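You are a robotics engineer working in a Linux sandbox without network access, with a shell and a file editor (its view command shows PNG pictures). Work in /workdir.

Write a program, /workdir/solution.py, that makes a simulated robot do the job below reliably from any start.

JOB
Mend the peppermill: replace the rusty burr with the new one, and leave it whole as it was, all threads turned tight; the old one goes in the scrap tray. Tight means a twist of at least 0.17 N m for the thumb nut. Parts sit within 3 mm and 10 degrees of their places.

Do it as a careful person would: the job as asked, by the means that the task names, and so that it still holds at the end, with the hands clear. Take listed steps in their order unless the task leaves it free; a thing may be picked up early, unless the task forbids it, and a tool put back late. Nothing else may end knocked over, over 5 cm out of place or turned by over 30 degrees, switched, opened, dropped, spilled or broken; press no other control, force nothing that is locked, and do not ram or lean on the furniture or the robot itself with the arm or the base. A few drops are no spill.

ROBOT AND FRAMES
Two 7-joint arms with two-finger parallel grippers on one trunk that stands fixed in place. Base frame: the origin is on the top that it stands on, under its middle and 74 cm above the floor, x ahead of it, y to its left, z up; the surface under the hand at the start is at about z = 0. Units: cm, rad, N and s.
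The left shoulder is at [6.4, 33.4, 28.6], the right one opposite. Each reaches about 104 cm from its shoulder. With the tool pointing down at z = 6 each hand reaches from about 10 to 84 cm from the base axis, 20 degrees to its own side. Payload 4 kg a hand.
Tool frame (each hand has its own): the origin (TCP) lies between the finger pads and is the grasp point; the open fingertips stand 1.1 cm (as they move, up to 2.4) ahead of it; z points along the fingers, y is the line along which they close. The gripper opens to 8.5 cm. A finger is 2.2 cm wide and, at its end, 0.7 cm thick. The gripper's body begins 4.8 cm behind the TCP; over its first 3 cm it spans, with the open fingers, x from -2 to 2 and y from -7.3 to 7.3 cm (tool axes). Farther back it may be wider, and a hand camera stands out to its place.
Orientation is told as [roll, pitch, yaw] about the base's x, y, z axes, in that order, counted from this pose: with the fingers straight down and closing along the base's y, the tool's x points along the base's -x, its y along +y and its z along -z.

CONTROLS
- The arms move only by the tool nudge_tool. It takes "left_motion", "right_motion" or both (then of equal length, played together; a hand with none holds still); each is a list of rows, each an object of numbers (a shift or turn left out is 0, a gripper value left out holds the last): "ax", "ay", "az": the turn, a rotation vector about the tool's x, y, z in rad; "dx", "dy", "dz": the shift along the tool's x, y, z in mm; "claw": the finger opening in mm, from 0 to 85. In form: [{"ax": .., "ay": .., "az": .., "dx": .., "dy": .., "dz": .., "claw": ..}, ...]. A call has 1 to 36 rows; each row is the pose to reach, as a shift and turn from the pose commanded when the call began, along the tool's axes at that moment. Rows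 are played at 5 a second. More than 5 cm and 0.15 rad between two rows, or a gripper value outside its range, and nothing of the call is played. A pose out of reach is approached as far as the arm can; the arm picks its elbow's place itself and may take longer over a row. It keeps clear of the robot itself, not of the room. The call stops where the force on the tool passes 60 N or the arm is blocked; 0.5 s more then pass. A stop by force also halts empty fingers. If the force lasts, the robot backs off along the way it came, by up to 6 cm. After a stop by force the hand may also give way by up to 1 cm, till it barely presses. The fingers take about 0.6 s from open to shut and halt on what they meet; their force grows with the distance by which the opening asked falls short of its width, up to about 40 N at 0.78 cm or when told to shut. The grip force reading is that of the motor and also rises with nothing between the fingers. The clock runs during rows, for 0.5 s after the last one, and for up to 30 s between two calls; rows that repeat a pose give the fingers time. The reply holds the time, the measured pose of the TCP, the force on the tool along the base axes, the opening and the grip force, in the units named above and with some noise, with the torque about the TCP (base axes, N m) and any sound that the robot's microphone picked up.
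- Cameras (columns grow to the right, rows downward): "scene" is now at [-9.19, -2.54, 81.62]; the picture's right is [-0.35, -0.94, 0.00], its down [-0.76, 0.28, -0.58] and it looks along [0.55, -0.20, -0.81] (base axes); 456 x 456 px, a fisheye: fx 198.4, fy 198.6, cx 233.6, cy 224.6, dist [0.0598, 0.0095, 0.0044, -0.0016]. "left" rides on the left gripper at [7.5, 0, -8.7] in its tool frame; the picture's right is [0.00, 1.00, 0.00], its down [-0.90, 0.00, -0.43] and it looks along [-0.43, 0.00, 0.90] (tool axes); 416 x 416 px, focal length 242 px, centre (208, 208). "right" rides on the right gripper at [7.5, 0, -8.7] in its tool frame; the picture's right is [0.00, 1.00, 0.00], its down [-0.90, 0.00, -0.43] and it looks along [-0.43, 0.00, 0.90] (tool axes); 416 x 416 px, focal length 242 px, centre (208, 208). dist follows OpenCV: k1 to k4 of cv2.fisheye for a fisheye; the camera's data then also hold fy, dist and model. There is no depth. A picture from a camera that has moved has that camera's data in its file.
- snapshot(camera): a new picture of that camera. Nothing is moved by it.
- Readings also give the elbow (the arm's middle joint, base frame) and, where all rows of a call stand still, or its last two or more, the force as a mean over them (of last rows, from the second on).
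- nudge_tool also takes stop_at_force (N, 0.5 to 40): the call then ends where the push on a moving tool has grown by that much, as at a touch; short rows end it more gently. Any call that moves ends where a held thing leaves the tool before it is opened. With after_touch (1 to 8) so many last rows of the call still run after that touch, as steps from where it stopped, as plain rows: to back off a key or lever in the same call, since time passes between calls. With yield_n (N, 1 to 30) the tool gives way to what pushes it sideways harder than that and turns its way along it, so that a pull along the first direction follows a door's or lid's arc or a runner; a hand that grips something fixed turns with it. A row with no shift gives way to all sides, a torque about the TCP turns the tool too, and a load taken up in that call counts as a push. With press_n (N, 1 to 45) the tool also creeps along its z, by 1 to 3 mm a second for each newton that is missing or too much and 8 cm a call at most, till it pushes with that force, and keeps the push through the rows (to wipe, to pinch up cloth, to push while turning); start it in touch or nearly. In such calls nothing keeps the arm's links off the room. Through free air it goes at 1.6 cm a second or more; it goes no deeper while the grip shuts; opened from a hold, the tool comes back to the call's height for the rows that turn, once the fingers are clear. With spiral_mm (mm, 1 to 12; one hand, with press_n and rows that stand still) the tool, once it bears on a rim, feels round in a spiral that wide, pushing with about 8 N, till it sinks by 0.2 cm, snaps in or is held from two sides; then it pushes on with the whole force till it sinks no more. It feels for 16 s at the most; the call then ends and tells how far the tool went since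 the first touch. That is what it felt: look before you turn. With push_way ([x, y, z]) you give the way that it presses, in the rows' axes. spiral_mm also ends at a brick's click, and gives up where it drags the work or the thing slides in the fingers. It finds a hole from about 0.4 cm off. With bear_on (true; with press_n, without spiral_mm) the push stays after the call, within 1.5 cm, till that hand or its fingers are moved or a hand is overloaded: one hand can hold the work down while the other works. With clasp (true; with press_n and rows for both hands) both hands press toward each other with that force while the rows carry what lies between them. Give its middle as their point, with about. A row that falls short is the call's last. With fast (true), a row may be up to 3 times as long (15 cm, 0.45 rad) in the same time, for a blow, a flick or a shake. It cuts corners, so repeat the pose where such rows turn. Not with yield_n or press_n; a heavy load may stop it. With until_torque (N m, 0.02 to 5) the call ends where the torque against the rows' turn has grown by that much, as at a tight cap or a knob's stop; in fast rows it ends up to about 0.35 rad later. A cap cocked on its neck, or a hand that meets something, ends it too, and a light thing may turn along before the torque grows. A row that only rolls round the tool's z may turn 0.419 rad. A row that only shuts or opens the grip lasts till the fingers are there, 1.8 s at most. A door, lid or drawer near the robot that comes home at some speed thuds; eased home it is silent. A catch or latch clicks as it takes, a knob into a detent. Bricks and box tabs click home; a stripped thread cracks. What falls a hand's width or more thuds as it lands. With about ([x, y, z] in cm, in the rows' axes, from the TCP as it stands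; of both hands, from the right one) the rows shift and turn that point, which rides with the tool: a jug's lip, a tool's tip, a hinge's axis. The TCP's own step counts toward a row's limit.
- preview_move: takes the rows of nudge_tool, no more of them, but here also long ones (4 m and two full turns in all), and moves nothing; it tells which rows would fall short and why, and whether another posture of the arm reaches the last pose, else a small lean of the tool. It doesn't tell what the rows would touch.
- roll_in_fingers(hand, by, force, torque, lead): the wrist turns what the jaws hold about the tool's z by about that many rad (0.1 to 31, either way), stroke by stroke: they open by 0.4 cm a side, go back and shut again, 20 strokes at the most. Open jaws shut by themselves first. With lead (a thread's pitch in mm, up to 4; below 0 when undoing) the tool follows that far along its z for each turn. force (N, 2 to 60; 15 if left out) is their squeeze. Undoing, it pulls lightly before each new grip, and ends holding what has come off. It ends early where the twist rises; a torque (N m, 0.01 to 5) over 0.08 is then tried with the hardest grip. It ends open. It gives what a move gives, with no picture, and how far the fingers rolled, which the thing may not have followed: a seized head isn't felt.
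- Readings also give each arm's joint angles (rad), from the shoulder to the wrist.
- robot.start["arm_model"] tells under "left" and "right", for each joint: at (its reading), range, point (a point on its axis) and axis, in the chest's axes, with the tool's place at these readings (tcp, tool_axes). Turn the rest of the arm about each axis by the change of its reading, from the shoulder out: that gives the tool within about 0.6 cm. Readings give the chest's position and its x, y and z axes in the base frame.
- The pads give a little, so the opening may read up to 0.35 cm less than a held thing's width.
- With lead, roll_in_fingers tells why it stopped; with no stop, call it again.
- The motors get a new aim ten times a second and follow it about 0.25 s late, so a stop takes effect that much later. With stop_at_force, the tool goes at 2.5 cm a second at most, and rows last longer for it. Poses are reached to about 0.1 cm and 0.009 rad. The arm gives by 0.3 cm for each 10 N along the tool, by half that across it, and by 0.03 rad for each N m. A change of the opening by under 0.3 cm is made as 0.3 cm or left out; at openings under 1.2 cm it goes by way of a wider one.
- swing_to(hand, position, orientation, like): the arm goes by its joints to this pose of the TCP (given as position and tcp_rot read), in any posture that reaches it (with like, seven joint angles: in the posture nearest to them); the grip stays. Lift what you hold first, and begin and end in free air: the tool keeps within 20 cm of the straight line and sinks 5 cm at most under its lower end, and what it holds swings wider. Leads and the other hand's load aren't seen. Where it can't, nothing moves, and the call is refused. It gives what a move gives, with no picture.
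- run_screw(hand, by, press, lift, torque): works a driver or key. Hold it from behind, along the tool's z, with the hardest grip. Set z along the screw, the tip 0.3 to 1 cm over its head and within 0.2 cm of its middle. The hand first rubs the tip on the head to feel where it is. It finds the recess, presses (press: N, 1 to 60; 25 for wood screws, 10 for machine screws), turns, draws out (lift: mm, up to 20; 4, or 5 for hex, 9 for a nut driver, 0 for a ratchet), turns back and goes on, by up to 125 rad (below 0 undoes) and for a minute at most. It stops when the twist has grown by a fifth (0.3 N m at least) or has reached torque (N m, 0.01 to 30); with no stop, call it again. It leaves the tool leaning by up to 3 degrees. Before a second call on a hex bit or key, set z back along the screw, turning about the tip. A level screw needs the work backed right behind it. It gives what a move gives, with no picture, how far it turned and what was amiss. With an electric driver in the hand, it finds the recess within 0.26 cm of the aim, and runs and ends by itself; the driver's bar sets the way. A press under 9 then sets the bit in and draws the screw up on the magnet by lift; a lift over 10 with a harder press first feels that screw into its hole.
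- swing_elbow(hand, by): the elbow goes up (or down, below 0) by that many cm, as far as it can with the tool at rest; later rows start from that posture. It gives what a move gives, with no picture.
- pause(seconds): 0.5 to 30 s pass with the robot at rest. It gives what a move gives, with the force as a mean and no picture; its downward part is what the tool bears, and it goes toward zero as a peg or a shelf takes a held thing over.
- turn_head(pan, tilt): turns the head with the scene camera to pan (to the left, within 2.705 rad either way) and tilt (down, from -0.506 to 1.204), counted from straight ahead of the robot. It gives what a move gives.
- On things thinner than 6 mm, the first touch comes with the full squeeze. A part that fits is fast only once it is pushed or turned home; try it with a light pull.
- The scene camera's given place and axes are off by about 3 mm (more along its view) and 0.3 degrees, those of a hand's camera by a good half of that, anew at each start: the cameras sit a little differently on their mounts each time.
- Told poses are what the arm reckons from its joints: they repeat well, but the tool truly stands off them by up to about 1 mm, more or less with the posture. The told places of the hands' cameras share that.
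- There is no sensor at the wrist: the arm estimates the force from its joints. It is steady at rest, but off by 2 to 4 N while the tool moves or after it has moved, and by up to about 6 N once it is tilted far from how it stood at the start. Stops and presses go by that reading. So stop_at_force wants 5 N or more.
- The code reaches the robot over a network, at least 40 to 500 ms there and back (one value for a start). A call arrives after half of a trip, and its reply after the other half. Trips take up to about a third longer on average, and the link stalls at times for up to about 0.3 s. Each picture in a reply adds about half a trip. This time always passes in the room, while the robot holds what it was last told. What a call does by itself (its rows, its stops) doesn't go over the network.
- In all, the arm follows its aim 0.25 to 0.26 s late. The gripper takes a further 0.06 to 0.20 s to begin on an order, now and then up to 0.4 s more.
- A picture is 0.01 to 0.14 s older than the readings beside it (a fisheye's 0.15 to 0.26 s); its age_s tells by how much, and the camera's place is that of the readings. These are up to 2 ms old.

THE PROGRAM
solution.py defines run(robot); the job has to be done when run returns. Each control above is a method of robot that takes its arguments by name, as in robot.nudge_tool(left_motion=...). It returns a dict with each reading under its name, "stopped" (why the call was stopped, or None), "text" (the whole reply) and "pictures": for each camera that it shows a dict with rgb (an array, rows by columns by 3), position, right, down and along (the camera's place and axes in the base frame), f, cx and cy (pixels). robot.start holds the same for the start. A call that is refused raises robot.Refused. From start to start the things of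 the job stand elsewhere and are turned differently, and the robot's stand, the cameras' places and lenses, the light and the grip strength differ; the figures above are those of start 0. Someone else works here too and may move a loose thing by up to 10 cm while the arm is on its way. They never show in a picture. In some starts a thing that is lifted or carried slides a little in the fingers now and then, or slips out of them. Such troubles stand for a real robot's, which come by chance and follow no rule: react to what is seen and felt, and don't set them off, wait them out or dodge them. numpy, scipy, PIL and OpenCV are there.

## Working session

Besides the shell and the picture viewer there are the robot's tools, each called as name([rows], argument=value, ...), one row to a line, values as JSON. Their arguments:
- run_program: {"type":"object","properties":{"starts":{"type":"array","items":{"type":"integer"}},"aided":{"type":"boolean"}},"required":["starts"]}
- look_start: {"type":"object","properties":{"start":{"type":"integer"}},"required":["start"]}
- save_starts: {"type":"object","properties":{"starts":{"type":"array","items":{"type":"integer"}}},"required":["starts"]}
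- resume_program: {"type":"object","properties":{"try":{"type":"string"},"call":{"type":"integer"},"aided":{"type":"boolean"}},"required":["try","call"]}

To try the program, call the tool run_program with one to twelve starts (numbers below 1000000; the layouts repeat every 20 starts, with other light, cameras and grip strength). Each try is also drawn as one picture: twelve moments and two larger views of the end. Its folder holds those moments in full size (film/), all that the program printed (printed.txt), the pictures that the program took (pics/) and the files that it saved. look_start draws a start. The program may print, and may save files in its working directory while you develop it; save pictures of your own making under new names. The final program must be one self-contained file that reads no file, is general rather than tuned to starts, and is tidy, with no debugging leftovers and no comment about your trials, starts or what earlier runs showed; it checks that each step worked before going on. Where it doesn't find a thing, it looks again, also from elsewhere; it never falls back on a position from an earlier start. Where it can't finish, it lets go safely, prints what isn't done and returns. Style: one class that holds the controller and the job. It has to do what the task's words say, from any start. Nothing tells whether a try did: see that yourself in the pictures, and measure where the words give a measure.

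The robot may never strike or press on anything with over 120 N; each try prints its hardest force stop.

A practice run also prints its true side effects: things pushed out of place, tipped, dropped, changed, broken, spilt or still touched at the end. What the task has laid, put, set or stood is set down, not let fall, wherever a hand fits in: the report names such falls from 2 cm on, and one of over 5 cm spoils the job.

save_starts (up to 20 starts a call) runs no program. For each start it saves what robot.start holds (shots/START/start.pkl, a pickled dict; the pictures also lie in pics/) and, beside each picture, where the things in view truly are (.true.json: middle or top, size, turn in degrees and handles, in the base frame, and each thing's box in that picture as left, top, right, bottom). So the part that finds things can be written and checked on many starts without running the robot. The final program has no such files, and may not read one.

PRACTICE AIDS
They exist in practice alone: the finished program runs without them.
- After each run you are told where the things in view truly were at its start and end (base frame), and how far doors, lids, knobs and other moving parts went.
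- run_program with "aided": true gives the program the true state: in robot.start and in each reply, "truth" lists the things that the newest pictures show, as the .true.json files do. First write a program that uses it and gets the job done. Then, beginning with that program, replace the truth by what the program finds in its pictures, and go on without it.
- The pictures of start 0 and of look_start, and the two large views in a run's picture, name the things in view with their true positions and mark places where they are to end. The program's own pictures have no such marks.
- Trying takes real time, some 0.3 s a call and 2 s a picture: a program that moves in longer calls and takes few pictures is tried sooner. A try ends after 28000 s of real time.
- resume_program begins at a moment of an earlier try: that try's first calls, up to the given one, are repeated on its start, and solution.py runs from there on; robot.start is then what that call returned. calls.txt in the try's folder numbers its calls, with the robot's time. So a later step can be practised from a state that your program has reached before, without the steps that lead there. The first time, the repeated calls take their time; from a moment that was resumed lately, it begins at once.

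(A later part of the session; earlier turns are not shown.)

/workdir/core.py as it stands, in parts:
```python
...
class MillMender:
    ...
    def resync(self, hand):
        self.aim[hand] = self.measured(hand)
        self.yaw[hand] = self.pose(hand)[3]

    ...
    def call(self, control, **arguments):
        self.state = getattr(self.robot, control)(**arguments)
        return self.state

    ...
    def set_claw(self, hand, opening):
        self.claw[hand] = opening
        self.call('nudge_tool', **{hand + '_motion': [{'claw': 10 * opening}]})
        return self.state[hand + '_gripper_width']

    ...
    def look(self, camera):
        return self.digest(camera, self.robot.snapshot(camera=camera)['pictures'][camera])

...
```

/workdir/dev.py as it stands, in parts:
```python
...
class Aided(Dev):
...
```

```bash
cd /workdir && for s in 1 5; do echo == $s; grep -n "roll_" runs/016_start$s/log.txt | cut -c1-330; done; tail -n 12 runs/016_start5/log.txt | cut -c1-330
```

```text
== 1
17: 120.9   . roll_ l {'by': -25.0, 'force': 25.0, 'lead': -1.0} [54.96, 36.0, 22.38] [-0.009, 0.0, 0.524] F [-0.6, 0.7, 1.0] w 3.8 q [0.6, 0.7, 1.1, 1.5, -0.6, 1.3, -3.1] e [29.0, 19.0, 61.0]  fingers rolled: -16.232 strokes: 6 
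18: 189.9   . roll_ l {'by': -25.0, 'force': 25.0, 'lead': -1.0} [55.03, 36.01, 22.67] [0.004, -0.005, 0.527] F [-0.6, 2.6, 1.1] w 3.8 q [0.6, 0.7, 1.2, 1.5, -0.6, 1.4, -3.1] e [29.0, 19.0, 60.0]  fingers rolled: -12.566 strokes: 5 
19: 273.9   . roll_ l {'by': -25.0, 'force': 25.0, 'lead': -1.0} [55.0, 36.0, 22.79] [0.002, 0.003, -2.007] F [1.4, 0.2, 0.3] w 3.76 q [0.3, 0.5, 0.5, 1.5, -0.3, 1.2, -0.8] e [27.0, 28.0, 65.0] it turns too hard, or the strokes slip, at about 0.46 N m fingers rolled: -10.385 strokes: 7 
20: 341.6   . roll_ l {'by': -25.0, 'force': 25.0, 'lead': -1.0} [55.01, 35.98, 22.97] [0.004, 0.0, 0.394] F [-0.3, 0.7, 1.4] w 3.76 q [0.5, 0.7, 1.1, 1.5, -0.6, 1.3, -3.0] e [29.0, 20.0, 62.0]  fingers rolled: -11.886 strokes: 6 
21: 399.1   . roll_ l {'by': -25.0, 'force': 25.0, 'lead': -1.0} [54.97, 35.99, 23.02] [0.0, 0.0, -1.969] F [1.1, 0.5, 2.3] w 3.76 q [0.2, 0.5, 0.4, 1.5, -0.2, 1.2, -0.9] e [26.0, 30.0, 65.0] it turns too hard, or the strokes slip, at about 0.46 N m fingers rolled: -4.259 strokes: 6 
22: 464.8   . roll_ l {'by': -25.0, 'force': 25.0, 'lead': -1.0} [54.95, 35.99, 23.09] [0.003, 0.0, -2.131] F [-1.1, 2.0, 0.9] w 3.72 q [0.1, 0.5, 0.3, 1.5, -0.2, 1.2, -0.8] e [26.0, 31.0, 65.0]  fingers rolled: -6.126 strokes: 7 
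23: 511.5   . roll_ l {'by': -25.0, 'force': 25.0, 'lead': -1.0} [54.98, 36.04, 23.17] [0.004, 0.002, -2.051] F [0.9, -0.4, 1.9] w 3.67 q [0.2, 0.5, 0.4, 1.5, -0.2, 1.2, -0.9] e [26.0, 30.0, 65.0] it turns too hard, or the strokes slip, at about 0.46 N m fingers rolled: -2.845 strokes: 6 
24: 580.4   . roll_ l {'by': -25.0, 'force': 25.0, 'lead': -1.0} [54.91, 35.98, 23.36] [0.005, -0.005, 0.548] F [-0.1, -0.7, 0.7] w 3.67 q [0.6, 0.7, 1.2, 1.5, -0.7, 1.4, -3.1] e [30.0, 18.0, 60.0]  fingers rolled: -12.06 strokes: 6 
== 5
17: 118.7   . roll_ r {'by': -25.0, 'force': 25.0, 'lead': -1.0} [54.96, -16.05, 22.37] [-0.002, 0.009, 0.566] F [-2.8, 0.8, 0.2] w 3.56 q [-0.1, 0.7, -0.8, 1.3, 0.5, 1.3, 3.0] e [33.0, -37.0, 61.0]  fingers rolled: -15.882 strokes: 6 
18: 187.5   . roll_ r {'by': -25.0, 'force': 25.0, 'lead': -1.0} [54.98, -16.03, 22.63] [-0.005, -0.001, 0.56] F [-1.8, 0.7, 0.0] w 3.56 q [-0.1, 0.7, -0.9, 1.3, 0.5, 1.3, 3.0] e [33.0, -37.0, 61.0]  fingers rolled: -12.566 strokes: 5 
19: 237.9   . roll_ r {'by': -25.0, 'force': 25.0, 'lead': -1.0} [54.98, -16.05, 23.29] [0.005, -0.002, 0.557] F [-2.4, 1.0, 0.5] w 2.44 q [-0.1, 0.7, -0.9, 1.3, 0.5, 1.4, 3.0] e [33.0, -37.0, 61.0] it has come off its thread and is still held fingers rolled: -9.425 strokes: 4 
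 247.7   . nudge r {'stop_at_force': 6.0} [49.6, -33.65, 2.52] [0.003, 0.003, 0.785] F [-2.6, -0.2, 1.4] w 2.44 q [-0.6, 1.0, -1.0, 1.9, 1.1, 1.0, 3.0] e [34.0, -55.0, 51.0]  9 (right hand): TOUCH [in hand [-0.01, 0.07, 0.02] tilt 0]
 248.7   . nudge r  [49.6, -33.65, 2.52] [0.003, 0.003, 0.785] F [-2.4, -0.3, 1.0] w 4.24 q [-0.6, 1.0, -1.0, 1.9, 1.1, 1.0, 3.0] e [34.0, -55.0, 51.0]  
 249.9   . nudge r  [49.61, -33.67, 5.69] [0.002, 0.002, 0.785] F [-3.3, 0.7, 0.5] w 4.24 q [-0.7, 1.0, -1.1, 1.8, 1.0, 1.0, 3.0] e [33.0, -55.0, 53.0]  
 251.2   . nudge r  [49.59, -33.7, 8.78] [0.002, 0.002, 0.785] F [-1.3, 0.4, 0.0] w 8.52 q [-0.7, 1.0, -1.2, 1.8, 1.0, 1.1, 3.1] e [32.0, -56.0, 53.0]  
 251.2 SPOT nut [ 49.6  -33.6    0.     0.42] was [ 4.964e+01 -3.366e+01  2.000e-02  2.300e-01] tilt 0 mill [ 55. -16.   0.   0.]
 251.2 TRANSFER crank table
 251.2    refused [ 55.  -16.   28.7   3.1   0. ] right hand would fall short: row 1, 2, 3 (row 1: joint 6, 7 at its end (1 is at the shoulder); short by 19.8 cm and 0.942 rad; another posture of the arm reaches the last
 251.2    refused [ 55.  -16.   28.7   3.1   0. ] right hand would fall short: row 1, 2, 3 (row 1: joint 6, 7 at its end (1 is at the shoulder); short by 15.6 cm and 0.838 rad; another posture of the arm reaches the last
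 251.2    refused [ 55.  -16.   28.7   3.1   0. ] right hand would fall short: row 1, 2, 3 (row 1: joint 6, 7 at its end (1 is at the shoulder); short by 13.3 cm and 0.628 rad; another posture of the arm reaches the last
 251.2    refused [ 55.  -16.   28.7   6.3   0. ] right hand would fall short: row 1, 2, 3 (row 1: joint 6, 7 at its end (1 is at the shoulder); short by 8.8 cm and 0.977 rad; another posture of the arm reaches the last 
 251.2    refused [ 55.  -16.   28.7   6.3   0. ] right hand would fall short: row 1, 2, 3 (row 1: joint 6, 7 at its end (1 is at the shoulder); short by 8.9 cm and 0.89 rad; another posture of the arm reaches the last p
 251.2    refused [ 55.  -16.   28.7   6.3   0. ] right hand would fall short: row 1, 2, 3 (row 1: joint 6, 7 at its end (1 is at the shoulder); short by 10.4 cm and 0.89 rad; another posture of the arm reaches the last 
```

```bash
cd /workdir && ls runs/016_start1 runs/016_start1/film; sed -n 8,17p runs/016_start1/log.txt | cut -c1-260; cat runs/016_start1/calls.txt | cut -c1-200 | tail -n 14; grep -n "roll_" runs/016_start{0,7,9,13,17,18}/log.txt | cut -c1-330
```

```text
runs/016_start1:
calls.txt
film
film.png
log.txt
pics
printed.txt
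rec.pkl
solution.py

runs/016_start1/film:
00_0s.png
01_9s.png
02_25s.png
03_32s.png
04_41s.png
05_121s.png
06_274s.png
07_342s.png
08_399s.png
09_465s.png
10_580s.png
11_580s.png
  24.6   . nudge l  [55.03, 36.01, 31.42] [-0.001, 0.0, 0.848] F [-0.2, 0.4, 3.0] w 8.53 q [-0.3, 0.5, -0.4, 1.3, 0.2, 1.4, 2.2] e [24.0, 39.0, 66.0]  
  28.3   . nudge l  [55.01, 36.01, 31.43] [0.002, 0.0, 2.417] F [1.5, 0.6, 0.9] w 8.53 q [-0.1, 0.4, -0.0, 1.3, 0.0, 1.4, 0.8] e [24.0, 35.0, 67.0]  
  31.9   . nudge l  [55.02, 35.98, 31.49] [0.0, -0.002, -2.293] F [2.2, 2.3, 0.9] w 8.53 q [0.1, 0.4, 0.3, 1.3, -0.1, 1.4, -0.7] e [24.0, 31.0, 66.0]  
  35.6   . nudge l  [55.0, 36.03, 31.47] [0.0, -0.002, -0.719] F [0.9, 0.7, 0.9] w 8.53 q [0.3, 0.5, 0.6, 1.3, -0.3, 1.5, -2.1] e [25.0, 28.0, 66.0]  
  35.6 TRANSFER nut table
  40.8   . nudge l  [54.99, 36.03, 28.32] [0.002, -0.002, 3.14] F [1.4, 0.8, 0.5] w 8.53 q [0.0, 0.5, 0.1, 1.3, -0.1, 1.3, 0.1] e [24.0, 33.0, 66.0]  
  40.8 SPOT nut [55.   36.   19.7  -3.14] was [55.   36.   19.7   3.14] tilt 0 mill [55.   36.    0.    3.14]
  42.2   . nudge l  [54.96, 35.99, 25.01] [0.002, -0.002, -3.142] F [0.0, 0.8, 1.9] w 4.2 q [0.0, 0.5, 0.1, 1.4, -0.1, 1.2, 0.1] e [25.0, 33.0, 66.0]  
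  44.2   . nudge l {'stop_at_force': 9} [55.0, 35.99, 22.16] [0.002, 0.0, -3.142] F [0.4, 0.2, 0.4] w 4.2 q [0.0, 0.5, 0.1, 1.5, -0.1, 1.2, 0.1] e [26.0, 33.0, 65.0]  
 120.9   . roll_ l {'by': -25.0, 'force': 25.0, 'lead': -1.0} [54.96, 36.0, 22.38] [-0.009, 0.0, 0.524] F [-0.6, 0.7, 1.0] w 3.8 q [0.6, 0.7, 1.1, 1.5, -0.6, 1.3, -3.1] e [29.0, 19.0, 61.0]  fingers rolled: -16.232 strokes: 6 
29 36.1 s preview_move
30 36.3 s preview_move
31 40.8 s nudge_tool
32 40.9 s snapshot
33 42.2 s nudge_tool
34 44.2 s nudge_tool
35 120.9 s roll_in_fingers
36 189.9 s roll_in_fingers
37 273.9 s roll_in_fingers
38 341.6 s roll_in_fingers
39 399.1 s roll_in_fingers
40 464.8 s roll_in_fingers
41 511.5 s roll_in_fingers
42 580.4 s roll_in_fingers
runs/016_start0/log.txt:17: 123.8   . roll_ r {'by': -25.0, 'force': 25.0, 'lead': -1.0} [50.0, -21.06, 22.48] [0.003, -0.005, -0.317] F [-1.4, -0.4, -0.3] w 3.56 q [0.0, 0.4, -0.3, 1.6, 0.2, 1.1, 2.4] e [24.0, -33.0, 67.0]  fingers rolled: -15.01 strokes: 6 
runs/016_start0/log.txt:18: 194.9   . roll_ r {'by': -25.0, 'force': 25.0, 'lead': -1.0} [49.96, -21.03, 22.63] [0.014, -0.005, 0.904] F [0.6, -1.1, 0.2] w 3.56 q [-0.5, 0.8, -1.4, 1.6, 0.8, 1.4, 3.1] e [33.0, -48.0, 57.0]  fingers rolled: -13.788 strokes: 5 
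runs/016_start0/log.txt:19: 245.2   . roll_ r {'by': -25.0, 'force': 25.0, 'lead': -1.0} [49.97, -21.03, 23.34] [0.007, 0.0, 0.894] F [-0.5, -2.2, -1.9] w 2.45 q [-0.5, 0.9, -1.4, 1.5, 0.8, 1.5, 3.0] e [34.0, -48.0, 56.0] it has come off its thread and is still held fingers rolled: -9.425 strokes: 4 
runs/016_start0/log.txt:194: 574.9   . roll_ r {'by': 25.0, 'force': 20.0, 'lead': 1.0, 'torque': 0.25} [50.06, -21.11, 22.72] [0.005, -0.012, -0.307] F [-0.7, -0.1, -0.2] w 3.56 q [1.0, 0.7, 1.3, 1.6, -0.7, 1.4, -3.1] e [21.0, -10.0, 60.0]  fingers rolled: 16.406 strokes: 6 [in hand [0.02, 0.13, 0.21] tilt 0]
runs/016_start0/log.txt:195: 646.9   . roll_ r {'by': 25.0, 'force': 20.0, 'lead': 1.0, 'torque': 0.25} [50.11, -21.09, 22.8] [-0.002, -0.017, -0.307] F [0.1, -0.7, -0.5] w 3.56 q [1.0, 0.7, 1.3, 1.6, -0.7, 1.4, -3.1] e [21.0, -10.0, 60.0]  fingers rolled: 15.708 strokes: 6 [in hand [0.08, 0.11, 0.49] tilt 0]
runs/016_start0/log.txt:196: 687.0   . roll_ r {'by': 25.0, 'force': 20.0, 'lead': 1.0, 'torque': 0.25} [50.03, -21.02, 22.89] [-0.021, 0.005, 0.784] F [0.1, 0.6, 0.2] w 3.56 q [0.9, 0.5, 0.9, 1.6, -0.4, 1.2, -2.2] e [20.0, -17.0, 65.0] the twist at the wrist rose to the torque asked for fingers rolled: 5.864 strokes: 4 [in hand
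runs/016_start7/log.txt:17: 118.6   . roll_ r {'by': -25.0, 'force': 25.0, 'lead': -1.0} [13.95, 5.0, 22.49] [0.014, 0.0, 2.081] F [-0.5, -1.8, 1.2] w 3.81 q [0.5, 0.8, -1.5, 1.8, 0.8, 1.4, 3.0] e [32.0, -20.0, 59.0]  fingers rolled: -16.232 strokes: 6 
runs/016_start7/log.txt:18: 188.0   . roll_ r {'by': -25.0, 'force': 25.0, 'lead': -1.0} [13.96, 4.95, 22.69] [-0.002, 0.003, 2.077] F [0.4, -0.2, 0.3] w 3.81 q [0.5, 0.8, -1.5, 1.8, 0.8, 1.4, 3.0] e [33.0, -20.0, 58.0]  fingers rolled: -12.566 strokes: 5 
runs/016_start7/log.txt:19: 239.6   . roll_ r {'by': -25.0, 'force': 25.0, 'lead': -1.0} [13.97, 4.9, 23.42] [-0.003, 0.002, 2.075] F [1.3, 0.0, 0.0] w 2.48 q [0.5, 0.9, -1.6, 1.8, 0.9, 1.5, 2.9] e [34.0, -19.0, 56.0] it has come off its thread and is still held fingers rolled: -9.425 strokes: 4 
runs/016_start7/log.txt:435: 662.0   . roll_ r {'by': 25.0, 'force': 20.0, 'lead': 1.0, 'torque': 0.25} [13.95, 4.97, 22.51] [0.009, 0.005, -3.06] F [1.0, 0.6, 2.3] w 3.81 q [1.1, 0.3, -0.3, 1.8, 0.1, 1.1, -1.4] e [12.0, -22.0, 69.0]  fingers rolled: 17.977 strokes: 6 [in hand [0.03, -0.07, -0.08] tilt 0]
runs/016_start7/log.txt:436: 722.2   . roll_ r {'by': 25.0, 'force': 20.0, 'lead': 1.0, 'torque': 0.25} [13.93, 4.99, 22.3] [0.006, 0.023, 1.824] F [2.1, -0.2, 1.8] w 3.81 q [1.3, 0.3, -0.0, 1.8, 0.0, 1.1, -2.7] e [9.0, -21.0, 69.0]  fingers rolled: 13.963 strokes: 5 [in hand [-0.06, -0.1, -0.09] tilt 0]
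runs/016_start7/log.txt:437: 763.4   . roll_ r {'by': 25.0, 'force': 20.0, 'lead': 1.0, 'torque': 0.25} [13.88, 5.06, 22.16] [0.012, 0.014, 2.4] F [1.3, -1.6, 2.2] w 3.76 q [1.3, 0.3, -0.1, 1.8, 0.1, 1.1, -2.2] e [10.0, -21.0, 69.0] the twist at the wrist rose to the torque asked for fingers rolled: 6.039 strokes: 4 [in hand [0.
runs/016_start9/log.txt:17: 126.2   . roll_ l {'by': -25.0, 'force': 25.0, 'lead': -1.0} [54.98, 36.02, 22.48] [0.002, -0.005, 0.52] F [-0.8, -2.1, 0.6] w 3.81 q [0.6, 0.7, 1.1, 1.5, -0.6, 1.3, -3.1] e [29.0, 19.0, 61.0]  fingers rolled: -16.232 strokes: 6 
runs/016_start9/log.txt:18: 196.0   . roll_ l {'by': -25.0, 'force': 25.0, 'lead': -1.0} [55.01, 36.05, 22.63] [0.009, 0.003, 0.511] F [0.6, -1.0, 0.6] w 3.81 q [0.6, 0.7, 1.1, 1.5, -0.6, 1.4, -3.1] e [30.0, 19.0, 60.0]  fingers rolled: -12.566 strokes: 5 
runs/016_start9/log.txt:19: 247.7   . roll_ l {'by': -25.0, 'force': 25.0, 'lead': -1.0} [55.06, 36.02, 23.24] [0.002, 0.003, 0.507] F [-0.7, -1.8, -1.5] w 2.48 q [0.6, 0.7, 1.2, 1.5, -0.7, 1.4, -3.0] e [30.0, 18.0, 60.0] it has come off its thread and is still held fingers rolled: -9.425 strokes: 4 
runs/016_start13/log.txt:17: 119.9   . roll_ l {'by': -25.0, 'force': 25.0, 'lead': -1.0} [55.0, 36.03, 22.45] [-0.005, 0.002, 0.527] F [-0.6, 1.3, -0.3] w 3.75 q [0.6, 0.7, 1.2, 1.5, -0.7, 1.4, -3.0] e [30.0, 19.0, 60.0]  fingers rolled: -16.232 strokes: 6 
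runs/016_start13/log.txt:18: 189.6   . roll_ l {'by': -25.0, 'force': 25.0, 'lead': -1.0} [55.03, 36.03, 22.73] [0.005, -0.005, 0.522] F [0.4, 2.2, 1.1] w 3.75 q [0.6, 0.7, 1.1, 1.5, -0.6, 1.4, -3.1] e [30.0, 19.0, 60.0]  fingers rolled: -12.566 strokes: 5 
runs/016_start13/log.txt:19: 240.6   . roll_ l {'by': -25.0, 'force': 25.0, 'lead': -1.0} [54.98, 36.02, 23.34] [0.003, 0.0, 0.525] F [0.4, 2.8, -1.2] w 2.49 q [0.6, 0.7, 1.2, 1.5, -0.7, 1.4, -3.0] e [30.0, 17.0, 59.0] it has come off its thread and is still held fingers rolled: -9.425 strokes: 4 
runs/016_start17/log.txt:17: 117.5   . roll_ r {'by': -25.0, 'force': 25.0, 'lead': -1.0} [13.97, 5.03, 22.49] [-0.009, 0.005, 2.087] F [-0.9, 0.1, 3.0] w 3.81 q [0.5, 0.9, -1.6, 1.8, 0.9, 1.5, 3.0] e [34.0, -19.0, 57.0]  fingers rolled: -16.232 strokes: 6 
runs/016_start17/log.txt:18: 187.2   . roll_ r {'by': -25.0, 'force': 25.0, 'lead': -1.0} [14.02, 4.94, 22.7] [-0.003, -0.009, 2.082] F [0.1, -1.3, 2.6] w 3.77 q [0.5, 0.8, -1.6, 1.8, 0.8, 1.4, 3.0] e [33.0, -20.0, 58.0]  fingers rolled: -12.566 strokes: 5 
runs/016_start17/log.txt:19: 238.4   . roll_ r {'by': -25.0, 'force': 25.0, 'lead': -1.0} [14.06, 4.98, 23.35] [0.009, -0.007, 2.068] F [-1.6, -1.3, 2.1] w 2.48 q [0.5, 0.9, -1.6, 1.8, 0.9, 1.5, 2.9] e [35.0, -19.0, 56.0] it has come off its thread and is still held fingers rolled: -9.425 strokes: 4 
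runs/016_start18/log.txt:17: 124.0   . roll_ r {'by': -25.0, 'force': 25.0, 'lead': -1.0} [13.91, 5.03, 22.73] [-0.012, -0.003, 2.089] F [2.4, 1.1, -1.2] w 3.79 q [0.5, 0.8, -1.6, 1.8, 0.8, 1.4, 3.0] e [33.0, -19.0, 58.0]  fingers rolled: -16.232 strokes: 6 
runs/016_start18/log.txt:18: 193.2   . roll_ r {'by': -25.0, 'force': 25.0, 'lead': -1.0} [13.9, 5.11, 23.12] [-0.001, -0.01, 2.079] F [0.7, -0.7, -1.1] w 3.79 q [0.5, 0.8, -1.5, 1.8, 0.8, 1.4, 3.0] e [32.0, -20.0, 59.0]  fingers rolled: -12.566 strokes: 5 
runs/016_start18/log.txt:19: 244.3   . roll_ r {'by': -25.0, 'force': 25.0, 'lead': -1.0} [13.98, 5.05, 23.73] [0.007, -0.005, 2.075] F [-0.5, 0.1, -1.6] w 2.48 q [0.5, 0.8, -1.6, 1.8, 0.8, 1.5, 3.0] e [34.0, -19.0, 57.0] it has come off its thread and is still held fingers rolled: -9.425 strokes: 4 
```

View /workdir/runs/016_start1/film.png

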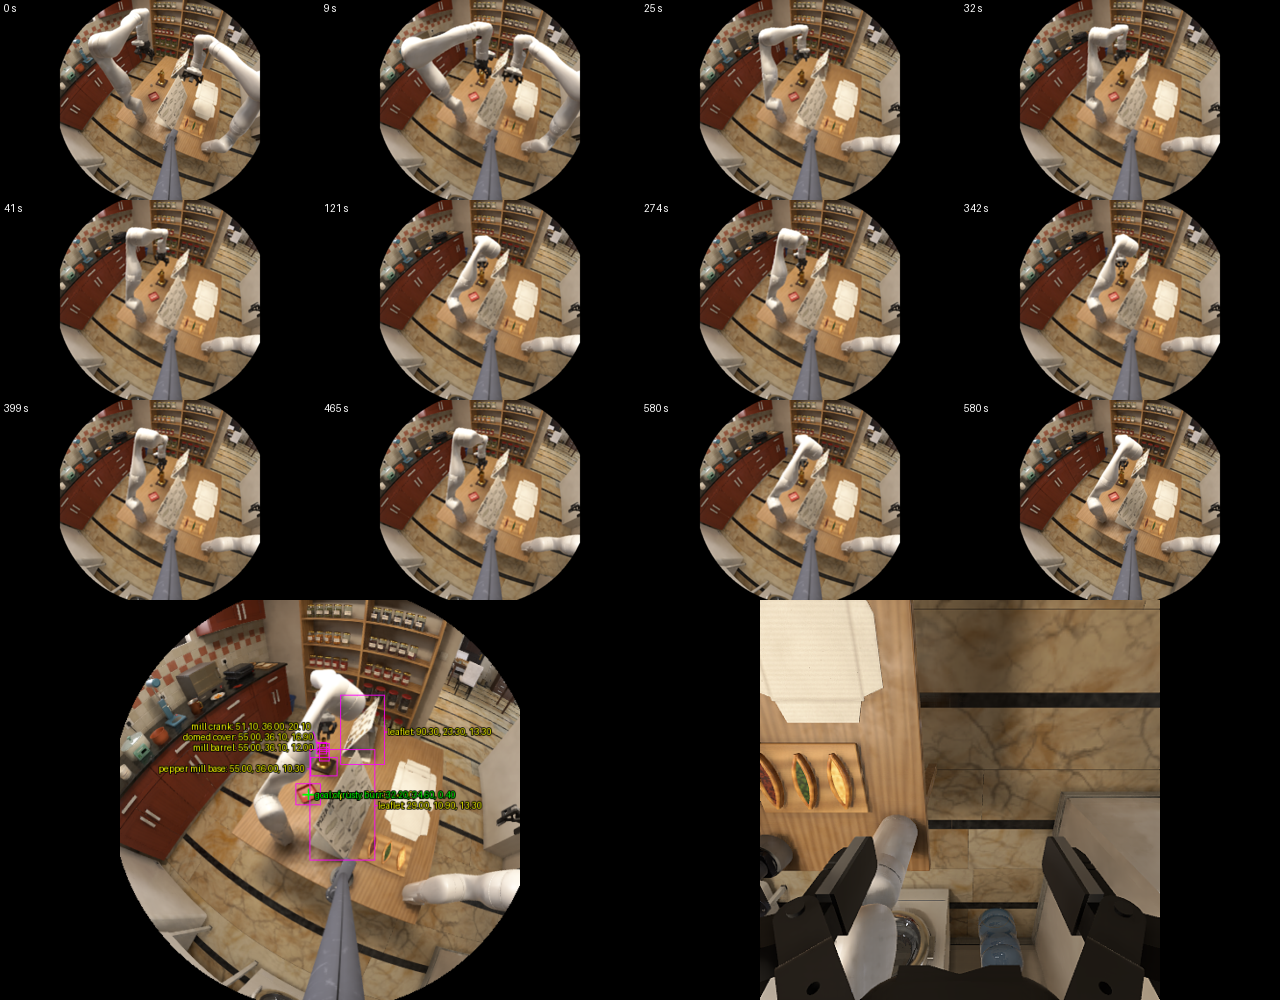

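```bash
cd /workdir && grep -n "MOUNT\|OVER\|SPOT\|LOST\|MOVED\|TRANSFER" runs/016_start0/log.txt | cut -c1-200; grep -c refused runs/016_start*/log.txt
```

```text
12:  39.5 TRANSFER nut table
14:  45.0 SPOT nut [ 50.  -21.   19.7   0. ] was [ 50.  -21.   19.7   0. ] tilt 0 mill [ 50. -21.   0.   0.]
23: 252.7 OVER table [in hand [0.09, 0.11, -0.03] tilt 0]
29: 260.9 SPOT nut [ 53.3  -39.5    0.    -1.94] was [ 53.34 -39.49   0.06  -2.46] tilt 0 mill [ 50. -21.   0.   0.]
30: 260.9 TRANSFER crank table
33: 266.4 SPOT crank [ 49.92 -21.    18.5    0.  ] was [ 50.  -21.   18.5   0. ] tilt 5 mill [ 50. -21.   0.   0.]
40: 278.8 OVER table [in hand [0.05, -0.12, 0.03] tilt 5]
46: 286.7 SPOT crank [ 61.68 -35.9    0.     0.  ] was [ 61.78 -35.89   0.46   0.  ] tilt 0 mill [ 50. -21.   0.   0.]
47: 286.7 TRANSFER cover table
50: 291.1 SPOT cover [ 50.  -21.   15.4   0. ] was [ 50.  -21.   15.4   0. ] tilt 0 mill [ 50. -21.   0.   0.]
57: 305.5 OVER table [in hand [0.03, 0.08, -0.06] tilt 0]
63: 313.0 SPOT cover [ 43.7  -36.     0.     1.19] was [ 4.371e+01 -3.609e+01  3.000e-02  1.180e+00] tilt 0 mill [ 50. -21.   0.   0.]
64: 313.0 TRANSFER barrel table
66: 316.8 SPOT barrel [ 50. -21.   8.   0.] was [ 50. -21.   8.   0.] tilt 0 mill [ 50. -21.   0.   0.]
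73: 332.0 OVER table [in hand [-0.01, -0.03, 0.05] tilt 0]
79: 339.3 SPOT barrel [ 34.   -18.     0.    -0.79] was [ 3.399e+01 -1.802e+01 -1.000e-02 -7.900e-01] tilt 0 mill [ 50. -21.   0.   0.]
80: 339.3 TRANSFER old burr tray
85: 343.1 SPOT old burr [ 50.  -21.    8.7   0. ] was [ 50.  -21.    8.7   0. ] tilt 0 mill [ 50. -21.   0.   0.]
97: 366.8 OVER tray [in hand [-0.15, 0.09, 0.04] tilt 1]
103: 375.0 SPOT old burr [ 82.2  -15.     0.4   -2.36] was [ 82.25 -14.99   0.42  -2.36] tilt 0 mill [ 50. -21.   0.   0.]
104: 375.0 TRANSFER new burr mill
108: 380.2 SPOT new burr [ 63.1  -22.2    0.     0.99] was [ 63.1  -22.2    0.     0.99] tilt 0 mill [ 50. -21.   0.   0.]
119: 394.9 OVER mill [in hand [0.06, -0.03, -0.0] tilt 0]
122: 403.6 MOUNT new burr -0.02
126: 409.2 SPOT new burr [ 50.   -21.     8.7    1.17] was [ 49.96 -21.     8.68   1.18] tilt 0 mill [ 50. -21.   0.   0.]
127: 409.2 TRANSFER barrel mill
129: 412.3 SPOT barrel [ 34.   -18.     0.    -0.79] was [ 34.   -18.     0.    -0.79] tilt 0 mill [ 50. -21.   0.   0.]
136: 423.4 OVER mill [in hand [0.03, 0.02, -0.0] tilt 0]
139: 432.3 MOUNT barrel 0.01
143: 437.0 SPOT barrel [ 5.0e+01 -2.1e+01  8.0e+00 -2.0e-02] was [ 50.01 -20.99   8.01   0.  ] tilt 0 mill [ 50. -21.   0.   0.]
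144: 437.0 TRANSFER cover mill
147: 441.4 SPOT cover [ 43.7  -36.     0.     1.19] was [ 43.7  -36.     0.     1.19] tilt 0 mill [ 50. -21.   0.   0.]
154: 454.7 OVER mill [in hand [-0.13, -0.05, -0.01] tilt 0]
157: 460.3 MOUNT cover -0.02
161: 465.2 SPOT cover [ 5.00e+01 -2.10e+01  1.54e+01 -2.00e-02] was [ 49.98 -20.99  15.38   0.  ] tilt 0 mill [ 50. -21.   0.   0.]
162: 465.2 TRANSFER crank mill
165: 469.3 SPOT crank [ 61.68 -35.9    0.     0.  ] was [ 61.68 -35.9    0.     0.  ] tilt 0 mill [ 50. -21.   0.   0.]
172: 481.0 OVER mill [in hand [-0.11, -0.02, 0.15] tilt 0]
175: 485.3 MOUNT crank -0.11
179: 489.7 SPOT crank [ 49.92 -21.    18.5    0.  ] was [ 49.97 -21.07  18.39   0.  ] tilt 5 mill [ 50. -21.   0.   0.]
180: 489.7 TRANSFER nut mill
183: 494.8 SPOT nut [ 53.3  -39.5    0.    -1.94] was [ 53.3  -39.5    0.    -1.94] tilt 0 mill [ 50. -21.   0.   0.]
190: 506.9 OVER mill [in hand [0.09, -0.06, 0.01] tilt 0]
193: 510.3 MOUNT nut -0.04
200: 691.0 SPOT nut [ 50.   -21.    19.7   -1.15] was [ 50.03 -21.18  20.38   2.75] tilt 0 mill [ 50. -21.   0.   0.]
runs/016_start0/log.txt:10
runs/016_start1/log.txt:0
runs/016_start13/log.txt:48
runs/016_start17/log.txt:48
runs/016_start18/log.txt:332
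runs/016_start5/log.txt:9
runs/016_start7/log.txt:216
runs/016_start9/log.txt:48
```

```bash
cd /workdir && cat > ex2.py <<'EOF'


def run(robot):
    m = Aided(robot)
    h = m.hand = 'left'
    def show(tag):
        m.look(h)
        t = m.known['thumb nut']
        s = m.state
        print(tag, round(s['t'],1), s[h+'_position'], s[h+'_tcp_rot'], 'F', s[h+'_ft_force'], 'T', s[h+'_wrist_torque'], 'w', s[h+'_gripper_width'], 'q7', s[h+'_joint angles'][6], 'nut', t['centre'], t['yaw'], t['tilt'], (s.get('stopped') or '')[:100])
    def roll(by, dz=0, **o):
        n = math.ceil(abs(by) / 0.41)
        parts = math.ceil(abs(by)/3.0)
        rows = [{'az': by * (i + 1) / n, 'dz': dz * (i + 1) / n} for i in range(n)]
        m.call('nudge_tool', **{h + '_motion': rows}, **o)
        m.resync(h)
    show('start')
    m.set_claw(h, 3.8)
    for k in range(5):
        roll(4.5)
        show('back')
        m.set_claw(h, 2.1)
        show('shut')
        roll(-4.5, -0.72, until_torque=0.3)
        show('turned')
        m.call('nudge_tool', **{h + '_motion': [{'dz': -1}, {'dz': -2}, {'dz': -3}, {'dz': -3}, {'dz': -3}]})
        show('pulled')
        m.call('nudge_tool', **{h + '_motion': [{'dz': 3}]})
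        m.set_claw(h, 3.8)
EOF
cat core.py dev.py ex2.py > solution.py
```

```text
(no output)
```

resume_program(try="016_start1", call=36, aided=true)

```text
start 1: the program ran to its end; ended at 261 s after 52 calls; force stops 0; side effects: none; picture: runs/017_start1/film.png
truly, at the start (base frame, cm): new burr middle [45.1, 45.1, 1.4], turned -71.0 degrees; mill barrel middle [55.0, 36.0, 12.0], turned 180.0 degrees; domed cover middle [55.0, 36.0, 16.9], turned 180.0 degrees; mill crank middle [51.3, 36.0, 20.4], turned 180.0 degrees; thumb nut middle [55.0, 36.0, 20.8], turned -180.0 degrees; mill scrap top [32.2, 34.6, 0.4], turned -34.0 degrees; leaflet middle [29.0, 10.9, 13.3], turned 0.0 degrees; white pizza box right lid wing middle [44.2, -10.4, 0.2], turned to 0.0 degrees (shut 90.0, open 0.0); meat pide middle [19.5, -7.5, 2.1], turned 2.0 degrees; white pizza box right back ear middle [56.1, -9.5, 0.2], turned to 0.0 degrees (shut 90.0, open 0.0); spinach pide middle [19.5, -15.0, 2.1], turned -2.0 degrees; white pizza box lid flap middle [33.4, -21.0, 0.2], turned to 0.0 degrees (shut 90.0, open 0.0); baking board middle [19.5, -15.0, 0.6], turned 0.0 degrees; white pizza box lid middle [44.5, -21.0, 0.2], turned to 0.0 degrees (shut 90.0, open 0.0); scrap tray middle [32.2, 34.6, 1.1], turned -34.0 degrees
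truly, at the end (base frame, cm): new burr middle [45.1, 45.1, 1.4], turned -71.0 degrees; mill barrel middle [55.0, 36.0, 12.0], turned 180.0 degrees; domed cover middle [55.0, 36.0, 16.9], turned 180.0 degrees; mill crank middle [51.2, 36.0, 20.1], turned 180.0 degrees; thumb nut middle [55.0, 36.0, 21.4], turned 33.0 degrees; mill scrap top [32.2, 34.6, 0.4], turned -34.0 degrees; pepper mill base middle [55.0, 36.0, 10.3], turned 180.0 degrees; scrap tray middle [32.2, 34.6, 1.1], turned -34.0 degrees; leaflet middle [29.0, 10.9, 13.3], turned 0.0 degrees; leaflet middle [90.3, 23.3, 13.3], turned -173.0 degrees
truly, parts that move: white pizza box right lid wing turns from 90 (shut) to 0 (open) degrees: 0 at the start, 0 to 0 on the way, 0 at the end; white pizza box right back ear turns from 90 (shut) to 0 (open) degrees: 0 at the start, 0 to 0 on the way, 0 at the end; white pizza box lid flap turns from 90 (shut) to 0 (open) degrees: 0 at the start, 0 to 0 on the way, 0 at the end; white pizza box lid turns from 90 (shut) to 0 (open) degrees: 0 at the start, 0 to 0 on the way, 0 at the end; white pizza box back wall turns from 90 (shut) to 0 (open) degrees: -0 at the start, -0 to -0 on the way, -0 at the end; white pizza box left lid wing turns from 90 (shut) to 0 (open) degrees: 0 at the start, 0 to 0 on the way, 0 at the end; white pizza box left back ear turns from 90 (shut) to 0 (open) degrees: 0 at the start, 0 to 0 on the way, 0 at the end; white pizza box left side turns from 90 (shut) to 0 (open) degrees: 0 at the start, 0 to 0 on the way, 0 at the end
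T [-0.24, 0.12, 0.01] w 2.39 q7 -2.784 nut [55.0, 35.9, 21.3] -76.0 0 
back 210.9 [55.07, 36.02, 22.76] [-0.007, 0.002, 2.314] F [0.8, 0.7, 1.0] T [-0.33, 0.32, -0.09] w 3.8 q7 0.12 nut [55.0, 36.0, 21.3] -76.0 0 
shut 212.6 [55.06, 35.97, 22.78] [-0.005, 0.0, 2.316] F [0.9, -0.7, 1.5] T [-0.13, 0.26, -0.04] w 2.48 q7 0.119 nut [55.0, 36.0, 21.3] -76.0 0 
turned 216.9 [55.03, 35.94, 22.88] [0.005, -0.007, 0.539] F [-3.2, 3.8, -0.3] T [-0.39, 0.41, 0.01] w 2.48 q7 -2.78 nut [55.1, 36.0, 21.5] -177.0 0 
pulled 218.7 [55.06, 36.0, 23.14] [0.003, -0.009, 0.533] F [2.9, 1.0, -0.5] T [-0.43, 0.47, -0.11] w 2.48 q7 -2.779 nut [55.1, 36.0, 21.7] -177.0 0 
back 224.6 [55.06, 35.99, 22.89] [-0.002, 0.0, 2.311] F [0.5, 0.7, 1.8] T [-0.24, 0.12, 0.24] w 3.84 q7 0.126 nut [55.0, 36.0, 21.4] -176.0 0 
shut 226.1 [55.03, 35.99, 22.86] [-0.009, 0.0, 2.314] F [0.4, -0.3, 0.3] T [-0.02, 0.05, 0.23] w 2.48 q7 0.119 nut [55.0, 36.0, 21.4] -176.0 1 
turned 228.0 [55.04, 35.93, 22.81] [-0.005, 0.002, -3.046] F [1.3, 2.2, 2.2] T [-0.44, 0.31, 0.1] w 2.48 q7 -0.452 nut [55.0, 36.0, 21.4] -123.0 1 stopped in row 3 (left hand): the torque grew by the amount asked; the commanded pose is now the mea
pulled 229.8 [55.04, 35.93, 23.07] [-0.005, 0.002, -3.046] F [0.8, 1.0, -0.5] T [-0.31, 0.2, -0.1] w 2.48 q7 -0.45 nut [55.0, 36.0, 21.6] -123.0 1 
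back 237.1 [54.96, 35.83, 22.76] [0.009, 0.003, -0.845] F [0.4, 2.0, 1.7] T [-0.54, 0.25, -0.03] w 3.8 q7 3.061 nut [55.0, 36.0, 21.4] -123.0 0 
shut 238.8 [55.01, 35.91, 22.81] [0.014, 0.004, -0.841] F [3.0, 2.2, 1.4] T [-0.27, 0.15, -0.09] w 2.39 q7 3.058 nut [55.0, 36.0, 21.4] -123.0 0 
turned 242.9 [54.96, 35.89, 22.92] [-0.002, 0.007, -2.622] F [0.9, 1.4, 1.4] T [-0.09, 0.13, 0.1] w 2.39 q7 0.091 nut [55.0, 36.0, 21.5] 135.0 1 
pulled 244.7 [54.97, 35.87, 23.17] [-0.001, 0.007, -2.627] F [0.8, 1.9, 0.4] T [-0.41, 0.13, -0.05] w 2.39 q7 0.089 nut [55.0, 35.9, 21.8] 135.0 1 
back 250.9 [54.99, 35.96, 22.9] [0.007, -0.002, -0.845] F [-0.1, 0.8, 1.3] T [-0.25, 0.18, 0.09] w 3.84 q7 3.065 nut [55.0, 36.0, 21.4] 135.0 0 
shut 252.4 [55.0, 35.93, 22.85] [0.012, 0.002, -0.841] F [3.2, 2.7, -0.5] T [-0.16, 0.31, 0.01] w 2.48 q7 3.06 nut [55.0, 36.0, 21.4] 133.0 0 
turned 256.5 [54.94, 35.91, 22.98] [0.0, 0.009, -2.618] F [1.4, 3.5, 1.3] T [-0.38, 0.31, -0.05] w 2.48 q7 0.089 nut [55.0, 35.9, 21.5] 33.0 1 
pulled 258.4 [54.93, 35.92, 23.25] [0.0, 0.009, -2.623] F [0.9, 2.0, -1.3] T [-0.44, 0.3, -0.12] w 2.48 q7 0.089 nut [55.0, 35.9, 21.8] 32.0 1
```

```bash
cd /workdir && grep -n "roll_in" runs/016_start0/calls.txt; cat > ex2.py <<'EOF'


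def run(robot):
    m = Aided(robot)
    h = m.hand = 'right'
    def show(tag):
        s = m.state
        m.look(h)
        t = m.known['thumb nut']
        extra = [ln for ln in s['text'].split('\n') if not ln.startswith(('left_', 'right_', 't:', 'chest', 'head pan', 'stopped')) and 'joints allow' not in ln]
        print(tag, round(s['t']), s[h+'_position'][2], s[h+'_tcp_rot'][2], 'T', s[h+'_wrist_torque'][2], 'w', s[h+'_gripper_width'], 'q7', s[h+'_joint angles'][6], 'nut', t['centre'][2], t['yaw'], (s.get('stopped') or '')[:70], *extra)
    def roll(by, dz=0, step=0.41, **o):
        n = math.ceil(abs(by) / step)
        rows = [{'az': by * (i + 1) / n, 'dz': dz * (i + 1) / n} for i in range(n)]
        m.call('nudge_tool', **{h + '_motion': rows}, **o)
        m.resync(h)
    show('start')
    for tq in (0.2, 0.3, 0.4):
        m.call('roll_in_fingers', hand=h, by=1.5, force=25.0, lead=1.0, torque=tq)
        m.resync(h)
        show('roll %s' % tq)
    roll(-1.5)
    m.set_claw(h, 0)
    show('shut')
    for k in range(8):
        roll(0.06)
        show('turn')
    m.set_claw(h, 3.8)
    show('open')
    m.set_claw(h, 0)
    for k in range(12):
        roll(-0.06)
        show('undo')
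EOF
cat core.py dev.py ex2.py > solution.py
```

```text
35:35 123.8 s roll_in_fingers
36:36 194.9 s roll_in_fingers
37:37 245.2 s roll_in_fingers
230:230 574.9 s roll_in_fingers
231:231 646.9 s roll_in_fingers
232:232 687.0 s roll_in_fingers
```

resume_program(try="016_start0", call=232, aided=true)

```text
start 0: the program ran to its end; ended at 779 s after 53 calls; force stops 0; side effects: mill nut is still touched; picture: runs/018_start0/film.png
truly, at the start (base frame, cm): new burr middle [63.1, -22.2, 1.4], turned 57.0 degrees; mill barrel middle [50.0, -21.0, 12.0], turned 0.0 degrees; domed cover middle [50.0, -21.0, 16.9], turned 0.0 degrees; mill crank middle [53.7, -21.0, 20.4], turned 0.0 degrees; thumb nut middle [50.0, -21.0, 20.8], turned 0.0 degrees; mill scrap top [82.2, -15.2, 0.4], turned 19.0 degrees; leaflet middle [30.4, 6.5, 13.3], turned -8.0 degrees
truly, at the end (base frame, cm): new burr middle [50.0, -21.0, 10.1], turned 67.0 degrees; mill barrel middle [50.0, -21.0, 12.0], turned -1.0 degrees; domed cover middle [50.0, -21.0, 16.9], turned -1.0 degrees; mill crank middle [53.7, -21.1, 20.3], turned -2.0 degrees; thumb nut middle [50.0, -21.0, 20.8], turned -78.0 degrees; mill scrap top [82.4, -15.2, 0.4], turned 19.0 degrees; pepper mill base middle [50.0, -21.0, 10.3], turned 0.0 degrees; leaflet middle [30.4, 6.5, 13.3], turned -8.0 degrees; leaflet middle [76.0, 4.1, 13.3], turned 180.0 degrees; scrap tray middle [82.4, -15.2, 1.1], turned 19.0 degrees; white pizza box left front ear middle [24.6, 47.5, 0.2], turned to -0.0 degrees (shut 90.0, open 0.0); white pizza box left side middle [36.8, 47.6, 0.2], turned to 0.0 degrees (shut 90.0, open 0.0); white pizza box front wall middle [24.8, 36.0, 0.2], turned to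 -0.0 degrees (shut 90.0, open 0.0); white pizza box middle [36.8, 36.0, 0.2], turned -90.0 degrees; white pizza box wall top middle [22.0, 36.0, 0.2], turned to -0.0 degrees (shut 90.0, open 0.0); white pizza box inner wall middle [19.3, 36.0, 0.2], turned to 0.0 degrees (shut 90.0, open 0.0)
truly, parts that move: white pizza box right back ear turns from 90 (shut) to 0 (open) degrees: 0 at the start, 0 to 0 on the way, 0 at the end; white pizza box right side turns from 90 (shut) to 0 (open) degrees: 0 at the start, 0 to 0 on the way, 0 at the end; white pizza box right lid wing turns from 90 (shut) to 0 (open) degrees: 0 at the start, 0 to 0 on the way, 0 at the end; white pizza box back wall turns from 90 (shut) to 0 (open) degrees: -0 at the start, -0 to -0 on the way, -0 at the end; white pizza box right front ear turns from 90 (shut) to 0 (open) degrees: -0 at the start, -0 to -0 on the way, -0 at the end; white pizza box lid turns from 90 (shut) to 0 (open) degrees: 0 at the start, 0 to 0 on the way, 0 at the end; white pizza box left back ear turns from 90 (shut) to 0 (open) degrees: 0 at the start, 0 to 0 on the way, 0 at the end; white pizza box left lid wing turns from 90 (shut) to 0 (open) degrees: 0 at the start, 0 to 0 on the way, 0 at the end
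start 687 22.87 0.784 T 0.11 w 3.56 q7 -2.231 nut 20.8 -66.0 the twist at the wrist rose to the torque asked for fingers rolled: 5.864 strokes: 4
roll 0.2 699 22.86 0.751 T 0.02 w 3.56 q7 -2.262 nut 20.8 -69.0 the twist at the wrist rose to the torque asked for fingers rolled: 0.017 strokes: 2
roll 0.3 711 22.84 0.63 T 0.26 w 3.56 q7 -2.367 nut 20.8 -74.0 the twist at the wrist rose to the torque asked for fingers rolled: 0.035 strokes: 2
roll 0.4 744 22.88 -0.017 T 0.13 w 3.64 q7 -2.882 nut 20.8 -79.0  fingers rolled: 1.501 strokes: 4
shut 748 22.86 1.483 T 0.11 w 2.39 q7 -1.92 nut 20.8 -79.0 
turn 749 22.86 1.428 T 0.23 w 2.45 q7 -1.97 nut 20.8 -79.0 
turn 750 22.85 1.37 T 0.39 w 2.45 q7 -2.026 nut 20.8 -79.0 
turn 752 22.85 1.319 T 0.56 w 2.48 q7 -2.07 nut 20.8 -80.0 
turn 753 22.85 1.252 T 0.43 w 2.48 q7 -2.131 nut 20.8 -80.0 
turn 754 22.85 1.196 T 0.46 w 2.48 q7 -2.182 nut 20.8 -80.0 
turn 756 22.85 1.131 T 0.58 w 2.48 q7 -2.239 nut 20.8 -81.0 
turn 757 22.84 1.072 T 0.49 w 2.48 q7 -2.295 nut 20.8 -81.0 
turn 759 22.85 1.016 T 0.52 w 2.48 q7 -2.344 nut 20.8 -81.0 
open 760 22.84 1.005 T 0.21 w 3.76 q7 -2.354 nut 20.8 -81.0 
undo 763 22.85 1.056 T 0.01 w 2.48 q7 -2.307 nut 20.8 -81.0 
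undo 764 22.85 1.122 T -0.04 w 2.48 q7 -2.248 nut 20.8 -81.0 
undo 766 22.85 1.178 T 0.0 w 2.48 q7 -2.196 nut 20.8 -81.0 
undo 767 22.85 1.239 T 0.02 w 2.48 q7 -2.14 nut 20.8 -81.0 
undo 768 22.84 1.298 T 0.08 w 2.48 q7 -2.086 nut 20.8 -81.0 
undo 770 22.84 1.356 T 0.03 w 2.45 q7 -2.033 nut 20.8 -81.0 
undo 771 22.84 1.41 T -0.11 w 2.45 q7 -1.983 nut 20.8 -80.0 
undo 772 22.84 1.469 T -0.19 w 2.39 q7 -1.93 nut 20.8 -80.0 
undo 774 22.84 1.531 T -0.14 w 2.45 q7 -1.873 nut 20.8 -79.0 
undo 775 22.84 1.589 T -0.12 w 2.45 q7 -1.82 nut 20.8 -79.0 
undo 777 22.84 1.656 T 0.11 w 2.48 q7 -1.758 nut 20.8 -78.0 
undo 779 22.83 1.714 T -0.18 w 2.48 q7 -1.71 nut 20.8 -78.0
```

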